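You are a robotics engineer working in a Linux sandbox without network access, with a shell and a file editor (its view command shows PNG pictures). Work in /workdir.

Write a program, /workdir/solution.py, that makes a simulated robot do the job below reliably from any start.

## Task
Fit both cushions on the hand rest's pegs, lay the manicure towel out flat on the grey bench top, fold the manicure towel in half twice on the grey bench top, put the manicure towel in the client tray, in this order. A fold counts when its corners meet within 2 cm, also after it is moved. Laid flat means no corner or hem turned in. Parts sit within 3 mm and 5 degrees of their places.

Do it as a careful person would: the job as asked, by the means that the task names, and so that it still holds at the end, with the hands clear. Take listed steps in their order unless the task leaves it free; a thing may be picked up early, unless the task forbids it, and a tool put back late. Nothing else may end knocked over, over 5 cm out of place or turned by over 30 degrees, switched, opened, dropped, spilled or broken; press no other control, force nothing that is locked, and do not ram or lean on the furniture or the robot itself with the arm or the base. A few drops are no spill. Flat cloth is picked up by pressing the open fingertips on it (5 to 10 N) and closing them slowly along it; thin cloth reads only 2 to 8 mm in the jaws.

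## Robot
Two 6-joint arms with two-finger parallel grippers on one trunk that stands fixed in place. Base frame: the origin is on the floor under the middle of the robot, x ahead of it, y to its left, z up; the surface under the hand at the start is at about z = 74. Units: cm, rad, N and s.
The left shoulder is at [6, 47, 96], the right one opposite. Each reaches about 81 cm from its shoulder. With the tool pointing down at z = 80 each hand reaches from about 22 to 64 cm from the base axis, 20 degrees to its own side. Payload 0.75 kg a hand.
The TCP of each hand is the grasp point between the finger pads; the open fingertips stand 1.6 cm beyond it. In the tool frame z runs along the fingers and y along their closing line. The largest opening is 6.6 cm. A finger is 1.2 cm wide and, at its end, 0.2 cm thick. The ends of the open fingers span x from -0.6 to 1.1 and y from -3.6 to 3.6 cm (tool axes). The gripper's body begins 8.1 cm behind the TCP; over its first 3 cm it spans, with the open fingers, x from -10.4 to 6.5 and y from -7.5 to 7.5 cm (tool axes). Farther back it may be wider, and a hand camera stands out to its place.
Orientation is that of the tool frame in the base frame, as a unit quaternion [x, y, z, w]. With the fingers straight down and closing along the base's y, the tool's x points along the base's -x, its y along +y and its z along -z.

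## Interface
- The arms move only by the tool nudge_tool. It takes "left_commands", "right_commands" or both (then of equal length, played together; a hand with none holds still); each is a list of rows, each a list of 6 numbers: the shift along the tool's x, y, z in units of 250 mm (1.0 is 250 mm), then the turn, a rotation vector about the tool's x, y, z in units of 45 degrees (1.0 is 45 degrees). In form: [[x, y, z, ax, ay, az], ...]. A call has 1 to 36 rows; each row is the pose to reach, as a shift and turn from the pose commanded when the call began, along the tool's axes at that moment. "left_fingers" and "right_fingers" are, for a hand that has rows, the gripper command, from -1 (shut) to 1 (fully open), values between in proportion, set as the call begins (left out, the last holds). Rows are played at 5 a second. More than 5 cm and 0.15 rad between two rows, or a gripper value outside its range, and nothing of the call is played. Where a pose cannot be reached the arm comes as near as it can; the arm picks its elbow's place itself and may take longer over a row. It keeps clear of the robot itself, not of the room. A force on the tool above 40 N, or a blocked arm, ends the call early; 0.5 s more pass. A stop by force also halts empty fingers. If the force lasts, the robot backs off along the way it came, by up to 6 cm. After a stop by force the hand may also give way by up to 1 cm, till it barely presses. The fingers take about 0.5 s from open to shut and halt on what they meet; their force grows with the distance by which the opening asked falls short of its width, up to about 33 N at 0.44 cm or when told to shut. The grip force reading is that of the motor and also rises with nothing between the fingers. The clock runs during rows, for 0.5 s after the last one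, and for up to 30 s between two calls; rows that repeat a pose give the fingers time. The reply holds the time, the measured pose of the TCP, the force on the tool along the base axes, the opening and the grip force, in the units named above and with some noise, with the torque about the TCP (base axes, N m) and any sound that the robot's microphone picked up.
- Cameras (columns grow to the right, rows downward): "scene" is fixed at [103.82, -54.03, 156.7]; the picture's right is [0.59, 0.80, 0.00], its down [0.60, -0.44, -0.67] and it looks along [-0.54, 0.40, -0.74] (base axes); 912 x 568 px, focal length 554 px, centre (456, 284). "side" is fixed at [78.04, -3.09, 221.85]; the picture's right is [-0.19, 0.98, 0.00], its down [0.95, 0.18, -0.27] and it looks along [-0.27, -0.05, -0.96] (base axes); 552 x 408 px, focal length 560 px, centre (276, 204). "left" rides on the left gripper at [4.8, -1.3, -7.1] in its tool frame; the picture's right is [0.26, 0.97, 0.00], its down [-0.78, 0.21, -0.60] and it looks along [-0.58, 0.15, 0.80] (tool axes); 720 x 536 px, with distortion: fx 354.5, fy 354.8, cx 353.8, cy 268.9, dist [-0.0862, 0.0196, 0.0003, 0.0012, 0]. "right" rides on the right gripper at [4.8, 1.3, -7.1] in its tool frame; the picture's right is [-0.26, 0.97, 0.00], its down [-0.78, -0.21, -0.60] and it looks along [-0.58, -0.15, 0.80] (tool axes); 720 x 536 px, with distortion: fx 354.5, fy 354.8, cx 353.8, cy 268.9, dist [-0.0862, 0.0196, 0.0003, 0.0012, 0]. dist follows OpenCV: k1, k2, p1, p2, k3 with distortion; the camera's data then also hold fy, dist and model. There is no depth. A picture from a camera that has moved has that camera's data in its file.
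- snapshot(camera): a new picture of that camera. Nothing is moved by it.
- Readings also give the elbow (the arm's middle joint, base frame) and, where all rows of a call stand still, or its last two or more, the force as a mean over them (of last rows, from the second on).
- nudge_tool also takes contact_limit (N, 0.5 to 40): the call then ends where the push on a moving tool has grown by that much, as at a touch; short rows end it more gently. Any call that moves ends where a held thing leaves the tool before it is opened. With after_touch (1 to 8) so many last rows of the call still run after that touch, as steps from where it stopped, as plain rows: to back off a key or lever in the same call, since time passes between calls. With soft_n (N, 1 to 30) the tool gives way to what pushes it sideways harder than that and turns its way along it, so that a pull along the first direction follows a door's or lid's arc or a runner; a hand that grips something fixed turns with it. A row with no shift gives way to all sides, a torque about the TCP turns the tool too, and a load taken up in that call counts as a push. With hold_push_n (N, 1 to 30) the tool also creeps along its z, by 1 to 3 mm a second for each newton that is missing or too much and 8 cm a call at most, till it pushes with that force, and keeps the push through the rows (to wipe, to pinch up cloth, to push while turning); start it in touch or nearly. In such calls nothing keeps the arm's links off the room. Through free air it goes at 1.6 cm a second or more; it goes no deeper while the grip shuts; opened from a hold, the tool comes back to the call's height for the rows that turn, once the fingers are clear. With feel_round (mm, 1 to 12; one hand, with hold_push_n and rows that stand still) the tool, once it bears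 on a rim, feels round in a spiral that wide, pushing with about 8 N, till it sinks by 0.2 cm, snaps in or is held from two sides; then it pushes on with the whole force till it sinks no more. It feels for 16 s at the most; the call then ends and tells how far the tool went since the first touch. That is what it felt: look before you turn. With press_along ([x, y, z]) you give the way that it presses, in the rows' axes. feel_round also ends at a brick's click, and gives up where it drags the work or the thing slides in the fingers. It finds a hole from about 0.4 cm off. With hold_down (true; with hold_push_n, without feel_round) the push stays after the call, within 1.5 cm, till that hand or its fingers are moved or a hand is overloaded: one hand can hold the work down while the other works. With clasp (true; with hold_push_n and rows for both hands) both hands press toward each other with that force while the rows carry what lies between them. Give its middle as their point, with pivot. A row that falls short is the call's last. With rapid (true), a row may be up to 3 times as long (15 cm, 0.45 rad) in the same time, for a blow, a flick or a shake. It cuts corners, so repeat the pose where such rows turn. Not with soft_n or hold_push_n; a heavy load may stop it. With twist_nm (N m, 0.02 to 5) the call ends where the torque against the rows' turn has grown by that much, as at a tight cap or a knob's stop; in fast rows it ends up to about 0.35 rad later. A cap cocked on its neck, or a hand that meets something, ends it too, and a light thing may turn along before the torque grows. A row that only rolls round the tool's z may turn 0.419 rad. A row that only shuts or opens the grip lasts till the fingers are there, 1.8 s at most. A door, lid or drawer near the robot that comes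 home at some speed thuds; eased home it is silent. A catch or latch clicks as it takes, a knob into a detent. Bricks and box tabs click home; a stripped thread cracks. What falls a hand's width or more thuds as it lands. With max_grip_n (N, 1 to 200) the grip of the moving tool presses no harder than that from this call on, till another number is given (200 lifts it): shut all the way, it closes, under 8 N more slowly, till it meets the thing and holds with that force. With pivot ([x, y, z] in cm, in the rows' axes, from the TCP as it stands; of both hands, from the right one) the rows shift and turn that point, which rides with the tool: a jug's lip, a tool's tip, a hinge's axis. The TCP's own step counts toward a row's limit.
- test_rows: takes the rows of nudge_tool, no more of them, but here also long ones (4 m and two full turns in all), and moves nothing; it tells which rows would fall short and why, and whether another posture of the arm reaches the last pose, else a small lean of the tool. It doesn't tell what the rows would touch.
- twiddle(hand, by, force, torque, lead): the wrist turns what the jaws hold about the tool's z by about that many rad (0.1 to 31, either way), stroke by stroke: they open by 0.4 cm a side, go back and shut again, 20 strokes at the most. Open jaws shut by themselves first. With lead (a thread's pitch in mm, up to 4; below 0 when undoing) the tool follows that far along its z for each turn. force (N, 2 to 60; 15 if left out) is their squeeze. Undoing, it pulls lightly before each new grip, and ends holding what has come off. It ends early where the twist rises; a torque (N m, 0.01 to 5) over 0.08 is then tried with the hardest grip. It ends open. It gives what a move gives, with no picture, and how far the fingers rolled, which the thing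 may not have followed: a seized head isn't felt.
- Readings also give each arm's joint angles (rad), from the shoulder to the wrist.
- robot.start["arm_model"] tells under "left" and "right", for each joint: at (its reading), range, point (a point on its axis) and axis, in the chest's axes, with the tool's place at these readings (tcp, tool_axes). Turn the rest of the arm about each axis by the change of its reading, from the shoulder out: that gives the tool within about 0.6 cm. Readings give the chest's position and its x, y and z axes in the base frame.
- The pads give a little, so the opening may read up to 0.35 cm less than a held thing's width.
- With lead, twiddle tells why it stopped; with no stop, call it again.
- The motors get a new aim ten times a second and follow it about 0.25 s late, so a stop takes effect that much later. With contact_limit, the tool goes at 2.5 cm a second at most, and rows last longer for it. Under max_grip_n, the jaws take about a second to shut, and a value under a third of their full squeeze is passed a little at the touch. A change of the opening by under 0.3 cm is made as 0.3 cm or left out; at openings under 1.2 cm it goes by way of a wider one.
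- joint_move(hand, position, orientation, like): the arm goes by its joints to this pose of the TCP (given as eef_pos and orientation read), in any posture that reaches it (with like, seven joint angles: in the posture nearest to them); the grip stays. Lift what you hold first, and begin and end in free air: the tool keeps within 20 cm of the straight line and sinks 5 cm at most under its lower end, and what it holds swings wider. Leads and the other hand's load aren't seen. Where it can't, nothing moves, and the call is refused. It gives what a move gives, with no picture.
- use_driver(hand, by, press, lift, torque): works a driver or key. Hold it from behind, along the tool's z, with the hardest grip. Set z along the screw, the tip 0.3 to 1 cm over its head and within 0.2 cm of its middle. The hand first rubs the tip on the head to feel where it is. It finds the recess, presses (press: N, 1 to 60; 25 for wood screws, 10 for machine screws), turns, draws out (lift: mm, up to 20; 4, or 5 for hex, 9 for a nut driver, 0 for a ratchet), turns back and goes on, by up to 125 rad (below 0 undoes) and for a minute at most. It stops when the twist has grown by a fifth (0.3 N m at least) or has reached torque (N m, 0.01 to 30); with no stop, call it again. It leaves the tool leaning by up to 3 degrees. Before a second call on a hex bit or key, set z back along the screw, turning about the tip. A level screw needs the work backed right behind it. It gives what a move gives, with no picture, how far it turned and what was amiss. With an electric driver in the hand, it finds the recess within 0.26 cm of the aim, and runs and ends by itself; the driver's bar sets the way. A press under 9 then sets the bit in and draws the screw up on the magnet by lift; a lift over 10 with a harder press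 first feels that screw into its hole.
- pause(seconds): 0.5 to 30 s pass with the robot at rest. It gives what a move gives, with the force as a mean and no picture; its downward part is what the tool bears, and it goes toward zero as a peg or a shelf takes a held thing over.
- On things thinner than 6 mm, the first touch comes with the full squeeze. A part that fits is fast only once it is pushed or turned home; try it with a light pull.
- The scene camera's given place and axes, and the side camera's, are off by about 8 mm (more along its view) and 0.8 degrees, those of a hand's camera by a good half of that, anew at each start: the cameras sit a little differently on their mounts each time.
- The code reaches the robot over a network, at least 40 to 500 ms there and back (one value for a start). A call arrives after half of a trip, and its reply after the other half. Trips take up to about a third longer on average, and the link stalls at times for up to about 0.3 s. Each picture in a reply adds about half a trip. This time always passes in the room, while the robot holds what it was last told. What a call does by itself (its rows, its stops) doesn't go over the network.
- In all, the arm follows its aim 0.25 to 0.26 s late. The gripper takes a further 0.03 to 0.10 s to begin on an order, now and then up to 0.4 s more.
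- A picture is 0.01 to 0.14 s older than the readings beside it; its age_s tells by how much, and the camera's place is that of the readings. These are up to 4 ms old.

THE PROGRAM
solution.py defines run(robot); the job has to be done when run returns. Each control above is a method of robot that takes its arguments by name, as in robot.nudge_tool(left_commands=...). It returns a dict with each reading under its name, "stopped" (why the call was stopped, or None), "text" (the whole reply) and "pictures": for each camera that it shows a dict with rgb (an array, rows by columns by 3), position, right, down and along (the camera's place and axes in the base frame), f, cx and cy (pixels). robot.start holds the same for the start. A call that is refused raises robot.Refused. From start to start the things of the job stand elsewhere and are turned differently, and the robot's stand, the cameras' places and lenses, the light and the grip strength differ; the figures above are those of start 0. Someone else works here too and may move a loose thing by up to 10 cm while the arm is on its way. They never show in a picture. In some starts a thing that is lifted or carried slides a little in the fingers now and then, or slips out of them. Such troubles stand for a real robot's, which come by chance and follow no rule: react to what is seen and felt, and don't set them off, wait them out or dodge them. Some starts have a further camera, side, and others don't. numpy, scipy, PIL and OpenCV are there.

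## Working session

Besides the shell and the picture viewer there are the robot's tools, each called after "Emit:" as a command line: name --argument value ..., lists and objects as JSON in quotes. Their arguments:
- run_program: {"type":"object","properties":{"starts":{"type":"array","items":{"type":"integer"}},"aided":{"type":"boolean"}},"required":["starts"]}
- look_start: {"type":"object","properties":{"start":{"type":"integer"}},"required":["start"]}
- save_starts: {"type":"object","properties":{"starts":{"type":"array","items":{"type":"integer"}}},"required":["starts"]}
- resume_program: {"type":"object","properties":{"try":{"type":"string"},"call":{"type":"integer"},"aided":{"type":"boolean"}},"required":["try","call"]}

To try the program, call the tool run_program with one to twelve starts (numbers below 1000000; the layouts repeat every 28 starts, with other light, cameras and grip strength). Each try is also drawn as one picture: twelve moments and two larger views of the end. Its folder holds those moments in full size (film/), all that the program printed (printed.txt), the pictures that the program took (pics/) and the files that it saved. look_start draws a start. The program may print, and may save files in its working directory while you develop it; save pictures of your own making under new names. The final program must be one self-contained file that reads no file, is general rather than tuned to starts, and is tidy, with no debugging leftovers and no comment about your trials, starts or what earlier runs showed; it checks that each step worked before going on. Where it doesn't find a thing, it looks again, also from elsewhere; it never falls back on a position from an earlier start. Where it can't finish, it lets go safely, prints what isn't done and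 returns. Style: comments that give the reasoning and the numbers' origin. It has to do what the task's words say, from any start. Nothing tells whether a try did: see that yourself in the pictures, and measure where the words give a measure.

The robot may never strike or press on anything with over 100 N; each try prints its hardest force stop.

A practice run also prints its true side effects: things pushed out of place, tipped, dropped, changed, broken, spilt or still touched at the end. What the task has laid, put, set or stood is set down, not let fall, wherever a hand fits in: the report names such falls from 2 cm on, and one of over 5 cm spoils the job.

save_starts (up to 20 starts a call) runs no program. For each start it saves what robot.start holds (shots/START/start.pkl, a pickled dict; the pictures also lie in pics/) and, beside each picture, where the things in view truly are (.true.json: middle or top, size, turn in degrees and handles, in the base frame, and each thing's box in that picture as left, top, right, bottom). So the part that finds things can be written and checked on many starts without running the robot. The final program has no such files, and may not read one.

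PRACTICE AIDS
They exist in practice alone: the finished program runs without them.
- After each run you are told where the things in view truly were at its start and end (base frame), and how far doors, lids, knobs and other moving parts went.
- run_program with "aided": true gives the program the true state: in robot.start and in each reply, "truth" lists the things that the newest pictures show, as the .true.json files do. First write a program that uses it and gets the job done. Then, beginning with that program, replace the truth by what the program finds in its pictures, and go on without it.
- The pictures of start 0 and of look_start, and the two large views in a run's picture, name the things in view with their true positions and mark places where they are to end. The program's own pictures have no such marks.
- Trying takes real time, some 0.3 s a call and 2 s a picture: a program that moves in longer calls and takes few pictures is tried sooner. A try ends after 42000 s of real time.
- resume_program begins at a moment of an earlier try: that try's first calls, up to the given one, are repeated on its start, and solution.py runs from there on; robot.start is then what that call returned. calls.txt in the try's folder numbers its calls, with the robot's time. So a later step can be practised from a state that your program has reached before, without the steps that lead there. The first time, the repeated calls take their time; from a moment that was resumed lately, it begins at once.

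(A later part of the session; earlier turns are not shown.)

```bash
cd /workdir && cat dev/cur && cat dev/p.py && cat dev/t17.py && cat dev/y.py
```

```text
042_start5 318 dev/y.py dev/p.py dev/t17.py
OP,IN,BIAS=4.0,3.0,3
def own(rig,tag):
    k=tw(rig,tag); return k+np.r_[OFF,0]
def tilted(rig,h,point,axes):
    arm,outward=rig.arms[h],bearing(rig,h,point)
    poses=[tip_pose(point,about_z(outward)@about_y(-t)@about_z(-outward)@axes) for t in np.radians(sorted(np.arange(-30,90,3),key=abs))]
    return next((p for p in poses if arm.ease(p)>0.4),max(poses,key=arm.ease))
def down(rig,h,pose,F=8):
    pt=pose.apply(TIP)
    rig.move(h,pose.shifted(1.5*UP),speed=1.5); rig.settle(h,pose.shifted(1.5*UP),0.2); rig.move(h,pose.shifted(0.3*UP),speed=0.6)
    r,z=rock(rig,h,pt,0,F,rows=5); k=0
    want=np.arcsin(pose.R[2,1])
    while abs(r-want)>.012 and k<2: r,z=rock(rig,h,pt,1.3*(want-r),F); k+=1
    log('  down',h,rig.tips(h)-pt,np.degrees(r),k)
def seek(rig,h,guess,out,height=.3):
    try: tip,o=find_tip(towel_edge(rig.look(h),height),guess,out,4)
    except Failed: tip=guess; log('no tip')
    log('  tip',h,tip,guess); return tip if norm(tip-guess)<3 else guess
def squeeze(rig,guess,R,others=None,depth=2.3,o=0):
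    rig.travel({'right':tip_pose(at_height(guess-2.5*direction(o),7),R)},grips={'right':6.6},max_grip_n=33)
    tip=seek(rig,'right',guess,o); pr=tip-depth*direction(o)
    down(rig,'right',tip_pose(at_height(pr,0),R)); rig.look('right')
    call={'right_commands':[[0.]*6]*5}
    if others: call['left_commands']=rig.rows('left',[rig.aim('left').shifted(np.array(others)*s) for s in (.3,.7,1,1,1)])
    rig.send(call,{'right':0},dict(max_grip_n=12)); rig.hold(['right'],1,{'right':0},max_grip_n=33); relieve(rig,'right'); rig.look('right')
    return pr
def rx(a): return rotation([np.radians(a),0,0])
@guarded
def run(robot):
    rig,_=restore(robot,BLOB); clock(rig)
    rig.follow({h:[rig.pose(h).shifted([0,18,0.2])] for h in HANDS},speed=2)
    rig.hold(HANDS,2,{h:2.5 for h in HANDS}); rig.rise(HANDS,9); k=own(rig,'fold 1')
    st=k[[1,2],:2].mean(0); y0=k[[1,2],1].min()+IN-OP/2
    R={'right':tool_axes(0,0),'left':tool_axes(np.pi,-np.radians(12))}; X={'right':k[[1,2],0].min()-1.2,'left':st[0]-12.2}
    P={h:tip_pose(at_height((X[h],y0),0),rx(BIAS)@R[h]) for h in HANDS}
    rig.travel({'right':P['right'].shifted(5*UP),'left':P['left'].shifted([0,18,8])},grips={h:OP for h in HANDS},max_grip_n=33); rig.look('right')
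    for x,y in ((22,-5),(19,-5),(16,-5)):
        Q=tip_pose(at_height((x,y),1),tool_axes(np.pi,0)); log(x,probe(rig,{'left':[rig.pose('left').towards(Q,s) for s in (.3,.6,.8,1)]})[:200].replace('\n',' '))
    down(rig,'right',P['right']); rig.look('right')
    rig.move('left',P['left'].shifted([-1,0,4])); rig.look('left')
    down(rig,'left',P['left']); rig.look('left')
    rig.hold(HANDS,5,{h:0 for h in HANDS},max_grip_n=12); rig.hold(HANDS,1,{h:0 for h in HANDS},max_grip_n=33); own(rig,'pinched')
    for h in HANDS: relieve(rig,h); rig.look(h)
    clock(rig)
    def B(dx,y,hh,tilt):
        out={}
        for h in HANDS:
            poses=[tip_pose(at_height((X[h]+dx,y),hh),rx(-t)@R[h]) for t in sorted(np.arange(-66,70,3),key=lambda t:abs(t-tilt))]
            out[h]=next((p for p in poses if rig.arms[h].ease(p)>0.3),max(poses,key=rig.arms[h].ease))
        return out
    yL=0
    run_two(rig,[B(0,y0,3,0),B(0,y0-2,8,10)],1.5); k=own(rig,'lifted'); rig.look('right'); rig.look('left'); log(k[[1,2]]-rig.tips('right'))
    if dist(k)[1]>4: return
    run_two(rig,[B(0,yL-9,20,25),B(0,yL-14,30,35)],2.5); k=own(rig,'high'); rig.look('right')
    yL=np.clip(k[[0,3],1].mean(),-3,4)
    run_two(rig,[B(0,yL-19.3,18.5,35)],2); k=own(rig,'half'); rig.look('right')
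    run_two(rig,[B(0,yL-9,10,15),B(0,yL-5,7,5)],2); k=own(rig,'near'); rig.look('right'); rig.look('left')
    free=k[[0,3]].mean(0); held=k[[1,2]].mean(0)-rig.tips('right'); ell=np.clip(np.hypot(held[1],held[2]),1,3); dx=np.clip(free[0]-held[0]-X['right'],-4,4); y=np.clip(free[1],-5,6)-ell; log('ell',ell,dx,y)
    G=B(dx,y,1.0,20); log('tilt',np.degrees([np.arcsin(-G[h].R[1,2]) for h in HANDS]))
    run_two(rig,[B(dx,y-.5,3,20),G],1); k=own(rig,'over'); rig.look('right'); rig.look('left'); log(dist(k))
    rig.hold(HANDS,3,{h:1.8 for h in HANDS}); k=own(rig,'open'); rig.look('right'); log(dist(k))
    P={h:rig.pose(h) for h in HANDS}
    rig.follow({h:[P[h].shifted([0,.8,.7]),P[h].shifted([0,3,.7]),P[h].shifted([0,3,4])] for h in HANDS},speed=.7); k=own(rig,'stroked'); rig.look('right'); rig.look('left')
    rig.follow({h:[P[h].shifted([0,6*side(h)+10*(h=='left'),12])] for h in HANDS})
    k=own(rig,'fold 2'); rig.look('right'); rig.look('side'); log('RES',dist(k)); clock(rig)
    # tray
    rig.park(['left']); pr=squeeze(rig,k[:,:2].mean(0),tool_axes(np.pi/4,np.radians(25)),depth=2.5,o=np.pi/4); k=own(rig,'four')
    tray=np.array([45.9,-38.25,np.radians(6)]); end=placed(tray,np.array([10,-7.])+2.0*np.array([-.707,.707])); u=unit(end-tray[:2])
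    pts=[(pr,4,45),(pr+[-2,-2],24,45),(end-21*u,27,-35),(end-17*u,20,-39),(end-8*u,10,-39),(end,1.6,-39)]
    for part in (pts[:3],pts[3:]):
        rig.move('right',*[tilted(rig,'right',at_height(p,hh),tool_axes(np.radians(a),np.radians(25 if hh<5 and a>0 else 10 if hh<5 else 50 if hh>15 else 30))) for p,hh,a in part],speed=2); k=own(rig,'carry'); log(dist(k)); rig.look('side')
    rig.hold(['right'],3,{'right':1.6}); rig.move('right',rig.pose('right').shifted(3*UP),rig.pose('right').shifted(20*UP),speed=2)
    k=own(rig,'tray'); log('RES',dist(k)); rig.look('right'); rig.look('side'); clock(rig)
OFF=np.array([.7,.25])
def roll_of(rig,h): return np.arcsin(rig.pose(h).R[2,1])
def rock(rig,h,point,by,F=8,rows=2):
    R=rig.pose(h).R; axis=R.T@unit(np.cross(R[:,1],UP)); down=unit(point-rig.arms[h].shoulder)
    way=unit(np.cross(np.cross(UP,down),down)); way*=-np.sign(way[2])
    shift=R.T@((point-rig.tips(h))*[1,1,0])
    rig.send({h+'_commands':[list(shift/25)+list(axis*by/(np.pi/4))]*rows},None,dict(hold_push_n=F,press_along=(R.T@way).tolist(),pivot=TIP.tolist()))
    return roll_of(rig,h),rig.tips(h)[2]-74
def press(rig,hand,pose,F=8):
    pt=pose.apply(TIP); E=lambda: rig.tips(hand)-pt
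    rig.settle(hand,pose.shifted(1.6*UP),0.12)
    rig.move(hand,pose.shifted(0.4*UP),speed=0.4); b=E()
    r,z=rock(rig,hand,pt,0,rows=6); c=E(); r0=r
    r1,z1=rock(rig,hand,pt,.035-r); d=E(); r2,z2=rock(rig,hand,pt,-.04-r1); r=r2; e=E()
    level=(r1+r2)/2+(z2-z1)/(rig.arms[hand].opening+.7); k=0
    while abs(level-r)>.005 and k<4: r,z=rock(rig,hand,pt,level-r); k+=1
    log('  press',hand,b,c,d,e,E(),'first %.1f level %.1f roll %.1f'%tuple(np.degrees([r0,level,r])),k,rig.arms[hand].force)
def shut(rig,hands,soft=6):
    rig.hold(hands,14,{h:0 for h in hands},max_grip_n=soft); a=[rig.arms[h].opening for h in hands]
    rig.hold(hands,4,{h:0 for h in hands},max_grip_n=33); log('  shut',a,[rig.arms[h].opening for h in hands],np.degrees([roll_of(rig,h) for h in hands]))
def pair(rig,grips,xy,height,yaw,tilt=0):
    out={}
    for h,(along,axes) in grips.items():
        arm=rig.arms[h]; point=at_height(np.array(xy)+along*direction(yaw+np.pi/2),height)
        poses=[tip_pose(point,about_z(yaw)@about_y(-t)@axes) for t in np.radians(sorted(np.arange(-66,67,3),key=lambda t:abs(t-tilt)))]
        out[h]=next((p for p in poses if arm.ease(p)>0.3),max(poses,key=arm.ease))
    return out
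def run_two(rig,goals,speed=2):
    rig.follow({h:[g[h] for g in goals] for h in HANDS},speed=speed)
def span(rig): return norm(rig.tips('left')-rig.tips('right'))
def lay(rig,G,end_xy,yaw,L,ramp=10,end=.6,speed=2.5,top=1.0,tilt=0):
    P=lambda d,hh: pair(rig,G,np.array(end_xy)+d*direction(yaw),hh,yaw,tilt)
    run_two(rig,[P(L-2.5+ramp,L+5)],2); rig.hold(HANDS,3); run_two(rig,[P(L-2.5+ramp,L+top)],1); tw(rig,'start'); log('span',span(rig))
    run_two(rig,[P(L-2.5+ramp/2,L+top/2-1.25),P(L-2.5,L-2.5),P((L-1.5)/2,(L-1)/2),P(1,1.5)],speed); run_two(rig,[P(0,end)],1)
    k=tw(rig,'laid'); log(dist(k),np.degrees([np.arccos(-rig.pose(h).R[2,2]) for h in HANDS]),'span',span(rig))
def let_go(rig,tag):
    rig.hold(HANDS,4,{h:2.5 for h in HANDS})
    rig.follow({h:[rig.pose(h).shifted(-4*rig.pose(h).R[:,2]),rig.pose(h).shifted(-4*rig.pose(h).R[:,2]+[0,8*side(h),10])] for h in HANDS},speed=1.5)
    rig.park(); k=tw(rig,tag); log('DIST',dist(k)); rig.look('side'); return k
def dist(c): return np.array([norm(c[i]-c[j]) for i,j in ((0,3),(1,2),(0,1),(3,2),(0,2),(1,3))])
def pat(rig,h,xy,F=8):
    pose=level_pose(rig,h,at_height(xy,0),bearing(rig,h,xy),0,0,[rest_obstacle(rig)])
    rig.travel({h:pose.shifted(5*UP)},grips={h:0}); rig.move(h,pose.shifted(.4*UP),speed=.8)
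    rig.hold([h],6,hold_push_n=F,press_along=(pose.R.T@-UP).tolist()); rig.move(h,rig.pose(h).shifted(5*UP),speed=1.5)
def hang(rig,P,yaw,height,pull):
    T={h:rig.tips(h)[:2] for h in HANDS}; c=(T['left']+T['right'])/2
    d=norm(P['left'].apply(TIP)-P['right'].apply(TIP))
    grips=lambda d:{h:(side(h)*d/2,about_z(-yaw)@P[h].R) for h in HANDS}
    run_two(rig,[pair(rig,grips(d),c,hh,yaw) for hh in (4,height-1)],1.5); s0=span(rig)
    run_two(rig,[pair(rig,grips(d+pull),c,height,yaw)],.5); rig.hold(HANDS,3)
    k=tw(rig,'hang'); L=rig.tips('left')[2]-k[:,2].mean(); log('L',L,dist(k),'span',d,s0,span(rig))
    return grips(span(rig)),c,L
def fold1(rig,pl,pr,end_xy,op=5,ramp=10,pull=1.2):
    yaw=angle_of(pl-pr)-np.pi/2; pts={'left':pl,'right':pr}
    P={h:level_pose(rig,h,at_height(pts[h],0),yaw-side(h)*np.pi/2,0,op,period=2*np.pi) for h in HANDS}
    rig.travel({h:P[h].shifted(5*UP) for h in HANDS},grips={h:op for h in HANDS},max_grip_n=33)
    for h in HANDS: press(rig,h,P[h])
    tw(rig,'pressed'); shut(rig,HANDS); tw(rig,'pinched')
    G,c,L=hang(rig,P,yaw,18,pull)
    lay(rig,G,end_xy,0,12.2,ramp); return let_go(rig,'fold 1')
def fold2(rig,pn,pf,op=5,ln=10,pull=.5,tilt=25):
    yaw=angle_of(pf-pn)
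    P={'left':tip_pose(at_height(pn,0),tool_axes(yaw+np.pi,-np.radians(ln))),'right':tip_pose(at_height(pf,0),tool_axes(yaw,0))}
    log('ease',np.array([rig.arms[h].ease(P[h]) for h in HANDS]))
    rig.travel({'right':P['right'].shifted(5*UP),'left':P['left'].shifted([0,18,8])},grips={h:op for h in HANDS},max_grip_n=33)
    press(rig,'right',P['right'])
    rig.move('left',P['left'].shifted([-1,0,4]),P['left'].shifted(2*UP),speed=1.5)
    press(rig,'left',P['left']); tw(rig,'pressed')
    shut(rig,HANDS); tw(rig,'pinched')
    G,c,L=hang(rig,P,yaw+np.pi/2,24,pull)
    lay(rig,G,(c[0],-14),np.pi/2,18.4,end=.8,tilt=tilt); return let_go(rig,'fold 2')
LEVEL={'left':.003,'right':-.008}
def quick(rig,h,pose,F=8):
    pt=pose.apply(TIP)
    rig.settle(h,pose.shifted(1.6*UP),0.12); rig.move(h,pose.shifted(0.4*UP),speed=0.4)
    r,z=rock(rig,h,pt,0,F,rows=6); k=0
    while abs(LEVEL[h]-r)>.005 and k<4: r,z=rock(rig,h,pt,LEVEL[h]-r,F); k+=1
    return np.r_[rig.tips(h)-pt,np.degrees(r)]
def soft_shut(rig,hands,soft=6):
    for k in range(5):
        b=[rig.arms[h].opening for h in hands]; rig.hold(hands,6,{h:0 for h in hands},max_grip_n=soft); a=[rig.arms[h].opening for h in hands]
        if k and max(np.array(b)-a)<.15: break
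    rig.hold(hands,4,{h:0 for h in hands},max_grip_n=33); return a,[rig.arms[h].opening for h in hands]
def relieve(rig,h):
    rock(rig,h,rig.tips(h),0,F=1,rows=7)
def go(rig,h,*poses,speed=.8):
    for _ in range(2):
        if rig.play(rig.paths({h:poses},speed)): return
        poses=poses[-1:]
```

```bash
cd /workdir && wc -l src/*.py && cat src/50_rig.py src/80_towel.py && cat dev/h.py
```

```text
   32 src/10_head.py
  148 src/20_geometry.py
   79 src/30_arm.py
  185 src/40_vision.py
  238 src/50_rig.py
  157 src/60_survey.py
  256 src/70_cushions.py
  118 src/75_room.py
   82 src/80_towel.py
 1295 total
# ---------------------------------------------------------------- moving and looking

# Spreads of what the readings get wrong.  The tool lies 2 to 6 degrees off, mostly through
# the wrist's joints; the cameras' figures are the given ones.
JOINT_PRIOR = (np.radians([0, 0, 0, 0, 0, 0, 0.7, 0]),
               np.radians([1.2, 0.8, 1.0, 2.5, 2.0, 1.7, 0.6, 0.6]))
HAND_CAMERA_PRIOR = (0, np.array([0.25, 0.25, 0.45, 0.005, 0.005, 0.005]))
FIXED_CAMERA_PRIOR = (0, np.array([0.5, 0.5, 0.9, 0.009, 0.009, 0.009]))
PLACE_PRIOR = np.array([5.0, 5.0, 0.5])
SCALES = (25, 9, 4, 2, 1)   # pixels of misfit still trusted, from coarse to fine


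class Rig:
    """The robot in true poses: readings and cameras corrected by what the pictures show."""

    def __init__(self, robot):
        self.robot = robot
        self.arms = {hand: Arm(hand, robot.start) for hand in HANDS}
        self.fixed_cameras = [c for c in robot.start["pictures"] if c not in HANDS]
        self.priors, self.sightings, self.greys = {}, [], {}
        for hand in HANDS:
            self.priors[hand + " joints"] = JOINT_PRIOR
            self.priors[hand] = HAND_CAMERA_PRIOR
        self.priors.update({camera: FIXED_CAMERA_PRIOR for camera in self.fixed_cameras})
        self.values = {name: mean + 0 * spread for name, (mean, spread) in self.priors.items()}
        self.first_views = [self.view(*item) for item in robot.start["pictures"].items()]

    # -- cameras

    def camera_at(self, view):
        """The names of the values that a view's true pose depends on, and that function."""
        name, given = view.camera, view.given
        if name not in HANDS:
            return [name], lambda values: given @ small_pose(values[name])
        arm = self.arms[name]
        q = arm.joints(given @ arm.mount.inverse())

        def pose(values):
            tool = arm.pose_at(q + arm.joint_errors(q, values[name + " joints"]))
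            return tool @ arm.mount @ small_pose(values[name])
        return [name, name + " joints"], pose

    def place_view(self, view):
        view.pose = self.camera_at(view)[1](self.values)
        return view

    def view(self, camera, picture):
        view = View(camera, picture, self.greys.get(camera))
        self.greys[camera] = view.grey
        self.place_view(view)
        if camera in HANDS:
            view.mark_fingers(self.pose(camera), self.arms[camera].opening)
        return view

    def look(self, camera):
        return self.view(camera, self.robot.snapshot(camera=camera)["pictures"][camera])

    def add_thing(self, name, place):
        self.values[name] = np.array(place, float)
        self.priors[name] = (self.values[name].copy(), PLACE_PRIOR)

    def sighting(self, view, name, shape, points):
        """The fit's term for edge points of a thing that stands on the bench."""
        names, camera = self.camera_at(view)
        whole, outermost = [np.concatenate(shape)], points[hull_distance(points, points) > -0.005]

        def misfit(values, scale):
            in_camera = camera(values).inverse() @ flat_pose(values[name])
            if scale > 8:   # far from the fit, a part's inner edge would mislead it
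                return outline_misfit(whole, in_camera, outermost, scale)
            return outline_misfit(shape, in_camera, points, scale)
        return names + [name], misfit

    def refit(self, scales=SCALES):
        robust_fit(self.sightings, self.values, self.priors, scales)

    # -- poses

    def pose(self, hand):
        arm = self.arms[hand]
        return arm.true_pose(arm.read, self.values[hand + " joints"])

    def tips(self, hand):
        return self.pose(hand).apply(TIP)

    def aim(self, hand):
        """Where a hand's next move begins: where it is, or where it presses toward."""
        arm = self.arms[hand]
        read = arm.pose_at(arm.aim) if arm.pressing else arm.read
        return arm.true_pose(read, self.values[hand + " joints"])

    def gaze(self, hand, target, heading, lean, distance):
        """The tool pose whose camera sees a point in the gap between the open fingers."""
        axes, mount = tool_axes(heading, lean), self.arms[hand].mount
        return Pose(target - axes @ (mount.p + distance * mount.R[:, 2]), axes)

    # -- moves

    def play(self, paths, grips=None, pressing=False, **options):
        """Follow equally long lists of true poses; False if a force stopped it."""
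        length = len(next(iter(paths.values())))
        for first in range(0, length, MAX_ROWS):
            call = {hand + "_commands": self.rows(hand, path[first:first + MAX_ROWS])
                    for hand, path in paths.items()}
            reply = self.send(call, grips if first == 0 else None, options)
            if reply["stopped"]:
                return False
            for hand in paths:
                self.arms[hand].pressing = pressing
        return True

    def rows(self, hand, path):
        """Rows for true poses, each joint led by its friction in the way that it turns."""
        arm, errors = self.arms[hand], self.values[hand + " joints"]
        if not arm.pressing:
            arm.aim = arm.joints(arm.read)
        to_rows = arm.pose_at(arm.aim + arm.lag).inverse()
        rows = []
        for pose in path:
            q = arm.joints(pose)
            q = q - arm.joint_errors(q, errors)
            arm.lag = np.clip(arm.lag + 8 * (q - arm.aim), -FRICTION, FRICTION)
            arm.aim = q
            step = to_rows @ arm.pose_at(q + arm.lag)
            rows.append(np.r_[step.p / 25, rotvec(step.R) / (np.pi / 4)].tolist())
        return rows

    def send(self, call, grips, options):
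        for hand, opening in (grips or {}).items():
            call[hand + "_fingers"] = float(np.clip(2 * opening / MAX_OPENING - 1, -1, 1))
        try:
            reply = self.robot.nudge_tool(**call, **options)
        except self.robot.Refused as refusal:
            raise Failed(f"a move was refused: {refusal}") from refusal
        for arm in self.arms.values():
            arm.update(reply)
            if reply["stopped"] and arm.name + "_commands" in call:
                # A stop sets the command to where the tool is.
                arm.pressing, arm.lag = False, np.zeros(6)
        return reply

    def hold(self, hands, rows, grips=None, **options):
        """Keep the command as it is for some rows, to let fingers or cloth come to rest."""
        return self.send({hand + "_commands": [[0.0] * 6] * rows for hand in hands}, grips, options)

    def grip(self, hand, opening, **options):
        self.hold([hand], 2, {hand: opening}, **options)

    def paths(self, routes, speed):
        """Rows along each hand's list of poses, in step, starting and ending gently."""
        routes = {hand: [self.aim(hand)] + list(route) for hand, route in routes.items()}
        legs = np.max([[max(norm(b.p - a.p) / min(speed, ROW_SHIFT),
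                            norm(rotvec(a.R.T @ b.R)) / ROW_TURN, 1e-3)
                        for a, b in zip(route, route[1:])] for route in routes.values()], axis=0)
        ends = np.r_[0, np.cumsum(legs)]
        count = int(np.ceil(ends[-1])) + 2 * (ends[-1] > 2)
        pace = np.minimum(np.minimum(np.arange(1, count + 1), np.arange(count, 0, -1)) / 3, 1)
        marks = np.interp(ends[-1] * np.cumsum(pace) / pace.sum(), ends, np.arange(len(ends)))
        index = np.minimum(marks.astype(int), len(legs) - 1)
        return {hand: [route[i].towards(route[i + 1], mark - i) for i, mark in zip(index, marks)]
                for hand, route in routes.items()}

    def follow(self, routes, speed=ROW_SHIFT, **options):
        """Straight lines through lists of poses, at `speed` cm a row."""
        if not self.play(self.paths(routes, speed), **options):
            raise Failed("a move was stopped by a force")

    def move(self, hand, *poses, **options):
        self.follow({hand: poses}, **options)

    def travel(self, goals, **options):
        """Through free air, turning the way that the joints' ranges allow."""
        routes = {}
        for hand, goal in goals.items():
            arm, start = self.arms[hand], self.aim(hand)
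            q0, q1 = arm.joints(start), arm.joints(goal)
            routes[hand] = []
            for share in np.linspace(0, 1, 7)[1:]:
                by_joints = arm.pose_at(q0 + share * (q1 - q0))
                straight = Pose(start.p + share * (goal.p - start.p), by_joints.R)
                routes[hand].append(straight if arm.ease(straight) > 0 else by_joints)
        self.follow(routes, **options)

    def settle(self, hand, pose, within=0.1):
        """Go to a pose in free air and take out what friction leaves of the way.

        The height may be three times as far off: the shoulder has the most friction.
        """
        for _ in range(6):
            if norm((self.pose(hand).p - pose.p) / [1, 1, 3]) < within:
                return
            self.move(hand, pose, speed=1.5)

    def rise(self, hands, height, **options):
        """Straight up until the fingertips are at least this high over the bench."""
        lifts = {hand: BENCH_Z + height - self.aim(hand).apply(TIP)[2] for hand in hands}
        routes = {hand: [self.aim(hand).shifted(lift * UP)]
                  for hand, lift in lifts.items() if lift > 0.3}
        if routes:
            self.follow(routes, **options)

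    def park(self, hands=HANDS):
        """Out of the way on the hand's own side, open, above everything on the bench."""
        self.rise(hands, 14)
        self.travel({hand: tip_pose([30, 36 * side(hand), BENCH_Z + 24], tool_axes(0))
                     for hand in hands}, grips={hand: MAX_OPENING for hand in hands})


def side(hand):
    return 1 if hand == "left" else -1


def other(hand):
    return "right" if hand == "left" else "left"


def bearing(rig, hand, point):
    """The heading from a hand's shoulder to a point."""
    return angle_of(np.asarray(point)[:2] - rig.arms[hand].shoulder[:2])


def hand_points(opening):
    """Points on the fingers and on the underside of the gripper's body (given), tool frame."""
    points = [grid(np.linspace(-10.4, 6.5, 8), np.linspace(-7.5, 7.5, 7), [-8.1])]
    for z in np.linspace(1.6, -6.5, 7):
        back = 1.6 - z      # the taper of the fingertips, carried on
        outer = opening / 2 + 0.18 + 0.43 * back
        points.append(grid([-0.14 - 0.34 * back, 0.86 + 0.2 * back], [-outer, outer], [z]))
    return np.concatenate(points)


def clearance(pose, opening, obstacles):
    """The least distance from a hand to boxes, each given by its place, half sizes and height."""
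    points = pose.apply(hand_points(opening))
    return min([10.0] + [box_distance(flat_pose(place).inverse().apply(points), [*half, height]).min()
                         for place, half, height in obstacles])


# ---------------------------------------------------------------- handling cloth

PRESS = 8.0         # N on the open fingertips; the task gives 5 to 10
CLOTH_IN_JAWS = 0.08    # shut on nothing the jaws read about 0, on one layer 0.16


def reach_pose(rig, hand, point, heading=None, lean=0.0):
    """Fingertips at a point, as near to the wanted turn as the arm holds with ease.

    Where the arm needs more reach, the tool leans away from its shoulder.
    """
    arm, outward = rig.arms[hand], bearing(rig, hand, point)
    wanted = tool_axes(outward if heading is None else heading, lean)
    poses = [tip_pose(point, about_z(outward) @ about_y(-tilt) @ about_z(-outward) @ wanted)
             for tilt in np.radians(np.arange(0, 90, 3))]
    return next((pose for pose in poses if arm.ease(pose) > 0.6), max(poses, key=arm.ease))


def level_pose(rig, hand, point, heading, lean=0.1, opening=4.0, obstacles=(), period=np.pi):
    """Fingertips at a point with the closing line level, turned as near as may be to a heading."""
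    arm, outward = rig.arms[hand], bearing(rig, hand, point)
    best = (-np.inf, None)
    for turn in np.radians(np.arange(-110, 111, 5)):
        off = abs(wrap(outward + turn - heading, period))
        for tilt in np.radians(np.arange(-20, 56, 5)):
            score = -1.2 * off - abs(tilt - lean) - 0.1 * abs(turn)
            if score < best[0]:
                continue
            pose = tip_pose(point, tool_axes(outward + turn, tilt))
            ease = min(arm.ease(pose), arm.ease(pose.shifted(4 * UP)))
            score -= 2 * max(0.7 - ease, 0) + 9 * (ease < 0)
            if score > best[0]:
                score -= 1.5 * max(1.0 - clearance(pose, opening, obstacles), 0)
                best = max(best, (score, pose), key=lambda option: option[0])
    if arm.ease(best[1]) < 0:
        raise Failed("the towel is out of reach")
    return best[1]


def pinch(rig, hand, pose, opening):
    """Press the open fingertips on the cloth where a pose puts them, and shut them slowly."""
    rig.settle(hand, pose.shifted(1.5 * UP), 0.25)
    rig.move(hand, pose.shifted(0.1 * UP), speed=0.6)
    press = {"hold_push_n": PRESS, "press_along": (pose.R.T @ -UP).tolist()}
    rig.hold([hand], 6, **press)
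    log("  pressed", rig.tips(hand) - pose.apply(TIP), rig.arms[hand].force)  # DEBUG
    rig.hold([hand], 8, {hand: 0}, max_grip_n=33, **press)
    log("  shut", rig.tips(hand) - pose.apply(TIP), rig.arms[hand].force, rig.arms[hand].opening)  # DEBUG
    # The push leaves the command under the bench, so this lift mostly takes that back.
    rig.move(hand, rig.pose(hand).shifted(3 * UP), speed=1.0)
    log("  up", rig.tips(hand) - pose.apply(TIP), rig.arms[hand].opening)  # DEBUG


def towel_edge(view, height=0.2):
    """The towel's outline in a view as places on the bench, but for where a hand hides it."""
    tint = cv2.GaussianBlur(view.rgb @ np.float32(TINTS["towel"]), (0, 0), 0.7)
    edge = [np.zeros((0, 2))]
    for contour in view.contours("towel"):
        points, outward = snap_to_edge(contour, tint)
        # A contact shadow is dark only for some pixels, a finger for many.
        true = np.max([sample(view.brightness, points + k * outward) for k in (5, 12)], 0) > DARK
        true &= sample(view.fingers, points + 3 * outward) == 0
        true &= ((contour > 4) & (contour < view.size - 5)).all(1)
        if true.sum() > 20:
            edge.append(view.on_plane(points[true], height))
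    edge = np.concatenate(edge)
    return edge[((edge > SEARCH_AREA[0] - 5) & (edge < SEARCH_AREA[1] + 5)).all(1)]


def find_tip(points, near, outward, within):
    """The outline's farthest point in a direction near a place, and the way that it points."""
    points = points[norm(points - near) < within]
    if len(points) < 20:
        raise Failed("the towel's tip is not where it should be")
    tip = points[np.argmax(points @ direction(outward))]
    flanks = points[np.abs(norm(points - tip) - 3.5) < 1.0] - tip
    if len(flanks) < 2:
        return tip, outward
    turns = wrap(np.arctan2(-flanks[:, 1], -flanks[:, 0]) - outward)
    return tip, outward + (turns.min() + turns.max()) / 2


# dev harness
import pickle,time,base64,traceback
np.set_printoptions(precision=2,suppress=True,linewidth=200)
_TIMES=open('times.txt','w')
class Counter:
    def __init__(s,robot,n=0,start=None):
        s.r=robot; s.n=n; s.start=start or robot.start; s.Refused=robot.Refused; s.last=robot.start; s.truth={}; s.log=[]
    def __getattr__(s,k):
        f=getattr(s.r,k)
        def g(**a):
            s.n+=1; w=time.time(); r=f(**a); s.last=r; s.t=r.get('time',s.__dict__.get('t',0)); print(s.n,k,'%.1f %.1f'%(s.t,time.time()-w),file=_TIMES,flush=True)
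            if r.get('stopped') and not a.get('feel_round'): print(f'   [{s.n}] STOP',r['stopped'])
            for key in r:
                if 'out of reach' in key: print(f'   [{s.n}]',key)
            for l in r['text'].splitlines():
                if 'sound' in l or 'heard' in l: print(f'   [{s.n}]',l)
            for t in r.get('truth',[]) or []: s.truth[t['name'] if 'name' in t else str(t)[:20]]=t
            return r
        return g
_look=Rig.look
LOOKS=[]
def _look2(self,camera):
    v=_look(self,camera)
    LOOKS.append(dict(n=self.robot.n,camera=camera,pose=tuple(v.pose),given=tuple(v.given),grey=v.grey,truth=self.robot.last.get('truth'),hands={h:tuple(self.pose(h)) for h in HANDS},opening={h:self.arms[h].opening for h in HANDS}))
    pickle.dump(LOOKS,open('looks.pkl','wb'))
    return v
Rig.look=_look2
def checkpoint(rig,name,**extra):
    n=rig.robot.n
    st=dict(n=n,values=rig.values,greys=rig.greys,fixed=rig.fixed_cameras,extra=extra,
      more={k:v for k,v in rig.__dict__.items() if k not in ('robot','arms','fixed_cameras','priors','sightings','greys','values','first_views')},
      arms={h:{k:(('P',)+tuple(v) if isinstance(v,Pose) else v) for k,v in a.__dict__.items()} for h,a in rig.arms.items()})
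    pickle.dump(st,open(f'cp_{name}.pkl','wb')); name.isdigit() or log(f'== checkpoint {name} call {n}')
def restore(robot,blob):
    st=pickle.loads(base64.b64decode(blob)); rig=Rig.__new__(Rig)
    rig.robot=Counter(robot,st['n']); rig.values=st['values']; rig.greys=st['greys']; rig.fixed_cameras=st['fixed']; rig.priors={}; rig.sightings=[]; rig.arms={}
    rig.__dict__.update(st['more'])
    for h,d in st['arms'].items():
        a=Arm.__new__(Arm); a.__dict__.update({k:(Pose(*v[1:]) if isinstance(v,tuple) and len(v) and isinstance(v[0],str) else v) for k,v in d.items()}); rig.arms[h]=a
    return rig,st['extra']
def show_cal(rig):
    for k,v in rig.values.items(): log(k,np.degrees(v) if 'joints' in k else (np.r_[v[:3],np.degrees(v[3:])] if len(v)==6 else np.r_[v[:2],np.degrees(v[2])]))
    log('res',np.array([np.median(abs(f(rig.values,1))) for _,f in rig.sightings]))
_LOG=open('log.txt','w')
def log(*a): print(*a,file=_LOG,flush=True)
def things(rig,name): return [t for t in (rig.robot.last.get('truth') or []) if t['name']==name]

def guarded(f):
    def g(robot):
        try: f(robot)
        except Exception as e: log(traceback.format_exc()); print('EXC',repr(e))
    return g
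def tw(rig,tag='',cam='scene'):
    v=rig.look(cam); t=things(rig,'manicure towel')
    if t: log(tag,'n',rig.robot.n,'corners',t[0]['own_corners'],'open',t[0]['lies_open'],'top',t[0]['top_z'],'jaws',[rig.arms[h].opening for h in HANDS],'tips',rig.tips('left'),rig.tips('right'))
    checkpoint(rig,str(rig.robot.n))
    return np.array(t[0]['own_corners']) if t else None
import copy
def probe(rig,paths):
    arms=copy.deepcopy(rig.arms)
    call={h+'_commands':rig.rows(h,p) for h,p in paths.items()}
    rig.arms=arms
    r=rig.robot.r.test_rows(**call); return r['text'] if isinstance(r,dict) else r
_T0=time.time()
def clock(rig,tag=''): log('clock',tag,'wall %.0f sim %.0f n %d'%(time.time()-_T0,getattr(rig.robot,'__dict__').get('t',0),rig.robot.n))
```

Emit:
resume_program --try "042_start5" --call 318 --aided true

```text
start 5: the program ran to its end; ended at 575 s after 83 calls; force stops 0; side effects: none; picture: runs/061_start5/film.png
truly, at the start (base frame, cm): cushion middle [39.5, 39.2, 75.8], turned 127.0 degrees; cushion middle [43.4, 11.7, 75.8], turned -27.0 degrees; manicure towel middle [51.1, -9.8, 76.1], its own corners [[51.1, 1.2, 74.1], [40.4, -8.0, 74.5], [57.4, -20.4, 74.1], [57.5, -4.6, 75.6]], 27% lying open; grey bench top top [58.0, -10.0, 74.0], turned -90.0 degrees; tray top [44.2, -34.8, 74.4], turned -88.0 degrees; hand rest middle [54.0, 24.5, 77.1], turned -90.0 degrees; client tray middle [44.2, -34.8, 75.1], turned -88.0 degrees
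truly, at the end (base frame, cm): cushion middle [54.2, 28.9, 80.8], turned -90.0 degrees; cushion middle [54.2, 20.0, 80.8], turned -90.0 degrees; manicure towel middle [42.4, -30.1, 75.5], its own corners [[44.9, -19.0, 74.6], [54.1, -42.8, 76.6], [56.5, -43.7, 74.5], [45.3, -19.0, 74.8]], 33% lying open; grey bench top top [58.0, -10.0, 74.0], turned -90.0 degrees; client tray middle [45.2, -38.5, 75.1], turned -84.0 degrees; hand rest middle [54.2, 24.5, 77.1], turned -90.0 degrees
```

```bash
cd /workdir && R=061_start5 && cut -c1-230 runs/$R/log.txt; ./crop.sh $R 6
```

```text
clock  wall 2 sim 0 n 318
fold 1 n 322 corners [[43.3, 32.3, 74.4], [44.5, -6.3, 74.1], [45.2, -6.5, 74.8], [43.7, 32.2, 74.6]] open 0.5 top 75.3 jaws [2.46, 2.53] tips [32.29 31.34 82.77] [32.09 -5.65 81.89]
22 every row is in reach
19 left hand would fall short: row 4 (row 4: the arm would meet the robot's body; short by 4.3 cm and 0.035 rad; no clear posture reaches the last pose from here)
16 left hand would fall short: row 3, 4 (row 3: the arm would meet the robot's body; short by 2.9 cm and 0.017 rad; no clear posture reaches the last pose from here)
  down right [ 0.   -0.01  0.39] 3.1830908090841725 1
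  down left [-0.11  0.16  0.76] -3.588214081341171 2
pinched n 340 corners [[43.5, 31.3, 74.4], [43.6, -4.8, 74.7], [43.0, -4.9, 76.5], [44.0, 31.2, 74.5]] open 0.47 top 76.5 jaws [0.0, 0.24] tips [33.03 -5.03 74.62] [43.6  -4.99 74.44]
clock  wall 201 sim 510 n 344
lifted n 346 corners [[44.1, 27.7, 74.4], [44.0, -7.2, 81.5], [43.5, -6.9, 83.3], [44.6, 27.5, 74.5]] open 0.46 top 83.3 jaws [0.0, 0.22] tips [33.3  -7.06 81.04] [44.03 -7.51 81.18]
[[0.67 0.56 0.32]
 [0.17 0.86 2.12]]
high n 350 corners [[48.0, 0.7, 74.5], [44.1, -13.7, 104.2], [43.5, -13.7, 106.0], [48.5, 0.5, 74.5]] open 0.23 top 106.0 jaws [0.0, 0.22] tips [ 33.18 -13.75 104.56] [ 44.05 -14.01 103.86]
half n 353 corners [[48.0, 0.7, 74.5], [44.3, -17.7, 93.4], [43.8, -16.7, 95.0], [48.5, 0.5, 74.5]] open 0.29 top 95.0 jaws [0.0, 0.22] tips [ 33.39 -18.43  92.58] [ 44.2  -18.34  93.11]
near n 356 corners [[48.0, 0.7, 74.5], [43.9, -3.9, 81.4], [43.4, -4.0, 83.2], [48.5, 0.5, 74.5]] open 0.26 top 83.2 jaws [0.0, 0.22] tips [33.33 -4.34 80.9 ] [43.97 -4.23 81.07]
ell 1.3427404906298521 4.0 -0.49274049062985215
tilt [ 20.52 -30.  ]
over n 360 corners [[48.0, 0.7, 74.5], [48.0, -0.1, 75.4], [47.3, -1.1, 76.9], [48.4, 0.6, 74.6]] open 0.24 top 77.7 jaws [0.0, 0.22] tips [37.18 -0.7  75.33] [48.14 -0.25 75.24]
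[0.42 1.93 1.2  3.06 3.08 1.14]
open n 364 corners [[48.0, 0.4, 74.1], [47.0, -0.1, 75.7], [47.8, -0.2, 77.3], [48.5, 0.2, 74.1]] open 0.24 top 77.6 jaws [1.8, 1.8] tips [37.16 -0.69 75.3 ] [48.17 -0.23 75.23]
[0.54 1.79 1.95 3.3  3.26 2.21]
stroked n 367 corners [[47.8, 0.7, 74.2], [46.8, 1.3, 75.9], [47.2, 3.7, 75.0], [48.3, 0.5, 74.3]] open 0.25 top 77.7 jaws [1.8, 1.83] tips [37.2   2.39 78.96] [47.6   2.18 77.56]
fold 2 n 371 corners [[47.8, 0.7, 74.2], [46.8, 1.3, 75.9], [47.2, 3.7, 75.0], [48.3, 0.5, 74.3]] open 0.25 top 77.7 jaws [1.8, 1.83] tips [37.13 15.09 87.6 ] [48.24 -6.   87.64]
RES [0.55 2.59 2.06 3.46 3.16 2.33]
clock  wall 344 sim 532 n 373
  tip right [48.22  3.75] [48.23  1.8 ]
  down right [0.43 0.39 0.67] -0.2685322125448962 0
four n 387 corners [[46.6, 2.4, 74.0], [46.5, 1.9, 76.6], [47.9, 3.4, 74.5], [46.8, 2.5, 74.0]] open 0.24 top 78.4 jaws [6.6, 0.24] tips [30.06 35.97 98.43] [47.16  1.95 74.72]
carry n 389 corners [[44.9, -19.3, 74.7], [34.9, -31.7, 103.1], [37.5, -33.4, 102.1], [45.4, -19.6, 74.9]] open 0.22 top 103.1 jaws [6.6, 0.24] tips [30.05 35.97 98.48] [ 36.18 -32.98 101.25]
[ 0.62  3.26 32.56 31.51 31.69 32.43]
carry n 392 corners [[44.9, -19.0, 74.6], [54.6, -42.4, 77.3], [56.0, -43.4, 74.5], [45.3, -19.0, 74.8]] open 0.32 top 78.8 jaws [6.6, 0.24] tips [30.04 35.97 98.51] [ 54.61 -42.75  75.09]
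[ 0.45  3.29 25.47 26.64 26.81 25.3 ]
tray n 396 corners [[44.9, -19.0, 74.6], [54.1, -42.8, 76.6], [56.5, -43.7, 74.5], [45.3, -19.0, 74.8]] open 0.33 top 78.4 jaws [6.6, 1.65] tips [30.04 35.97 98.53] [ 54.4  -42.85  94.29]
RES [ 0.45  3.31 25.59 27.12 27.29 25.44]
clock  wall 536 sim 574 n 398
```

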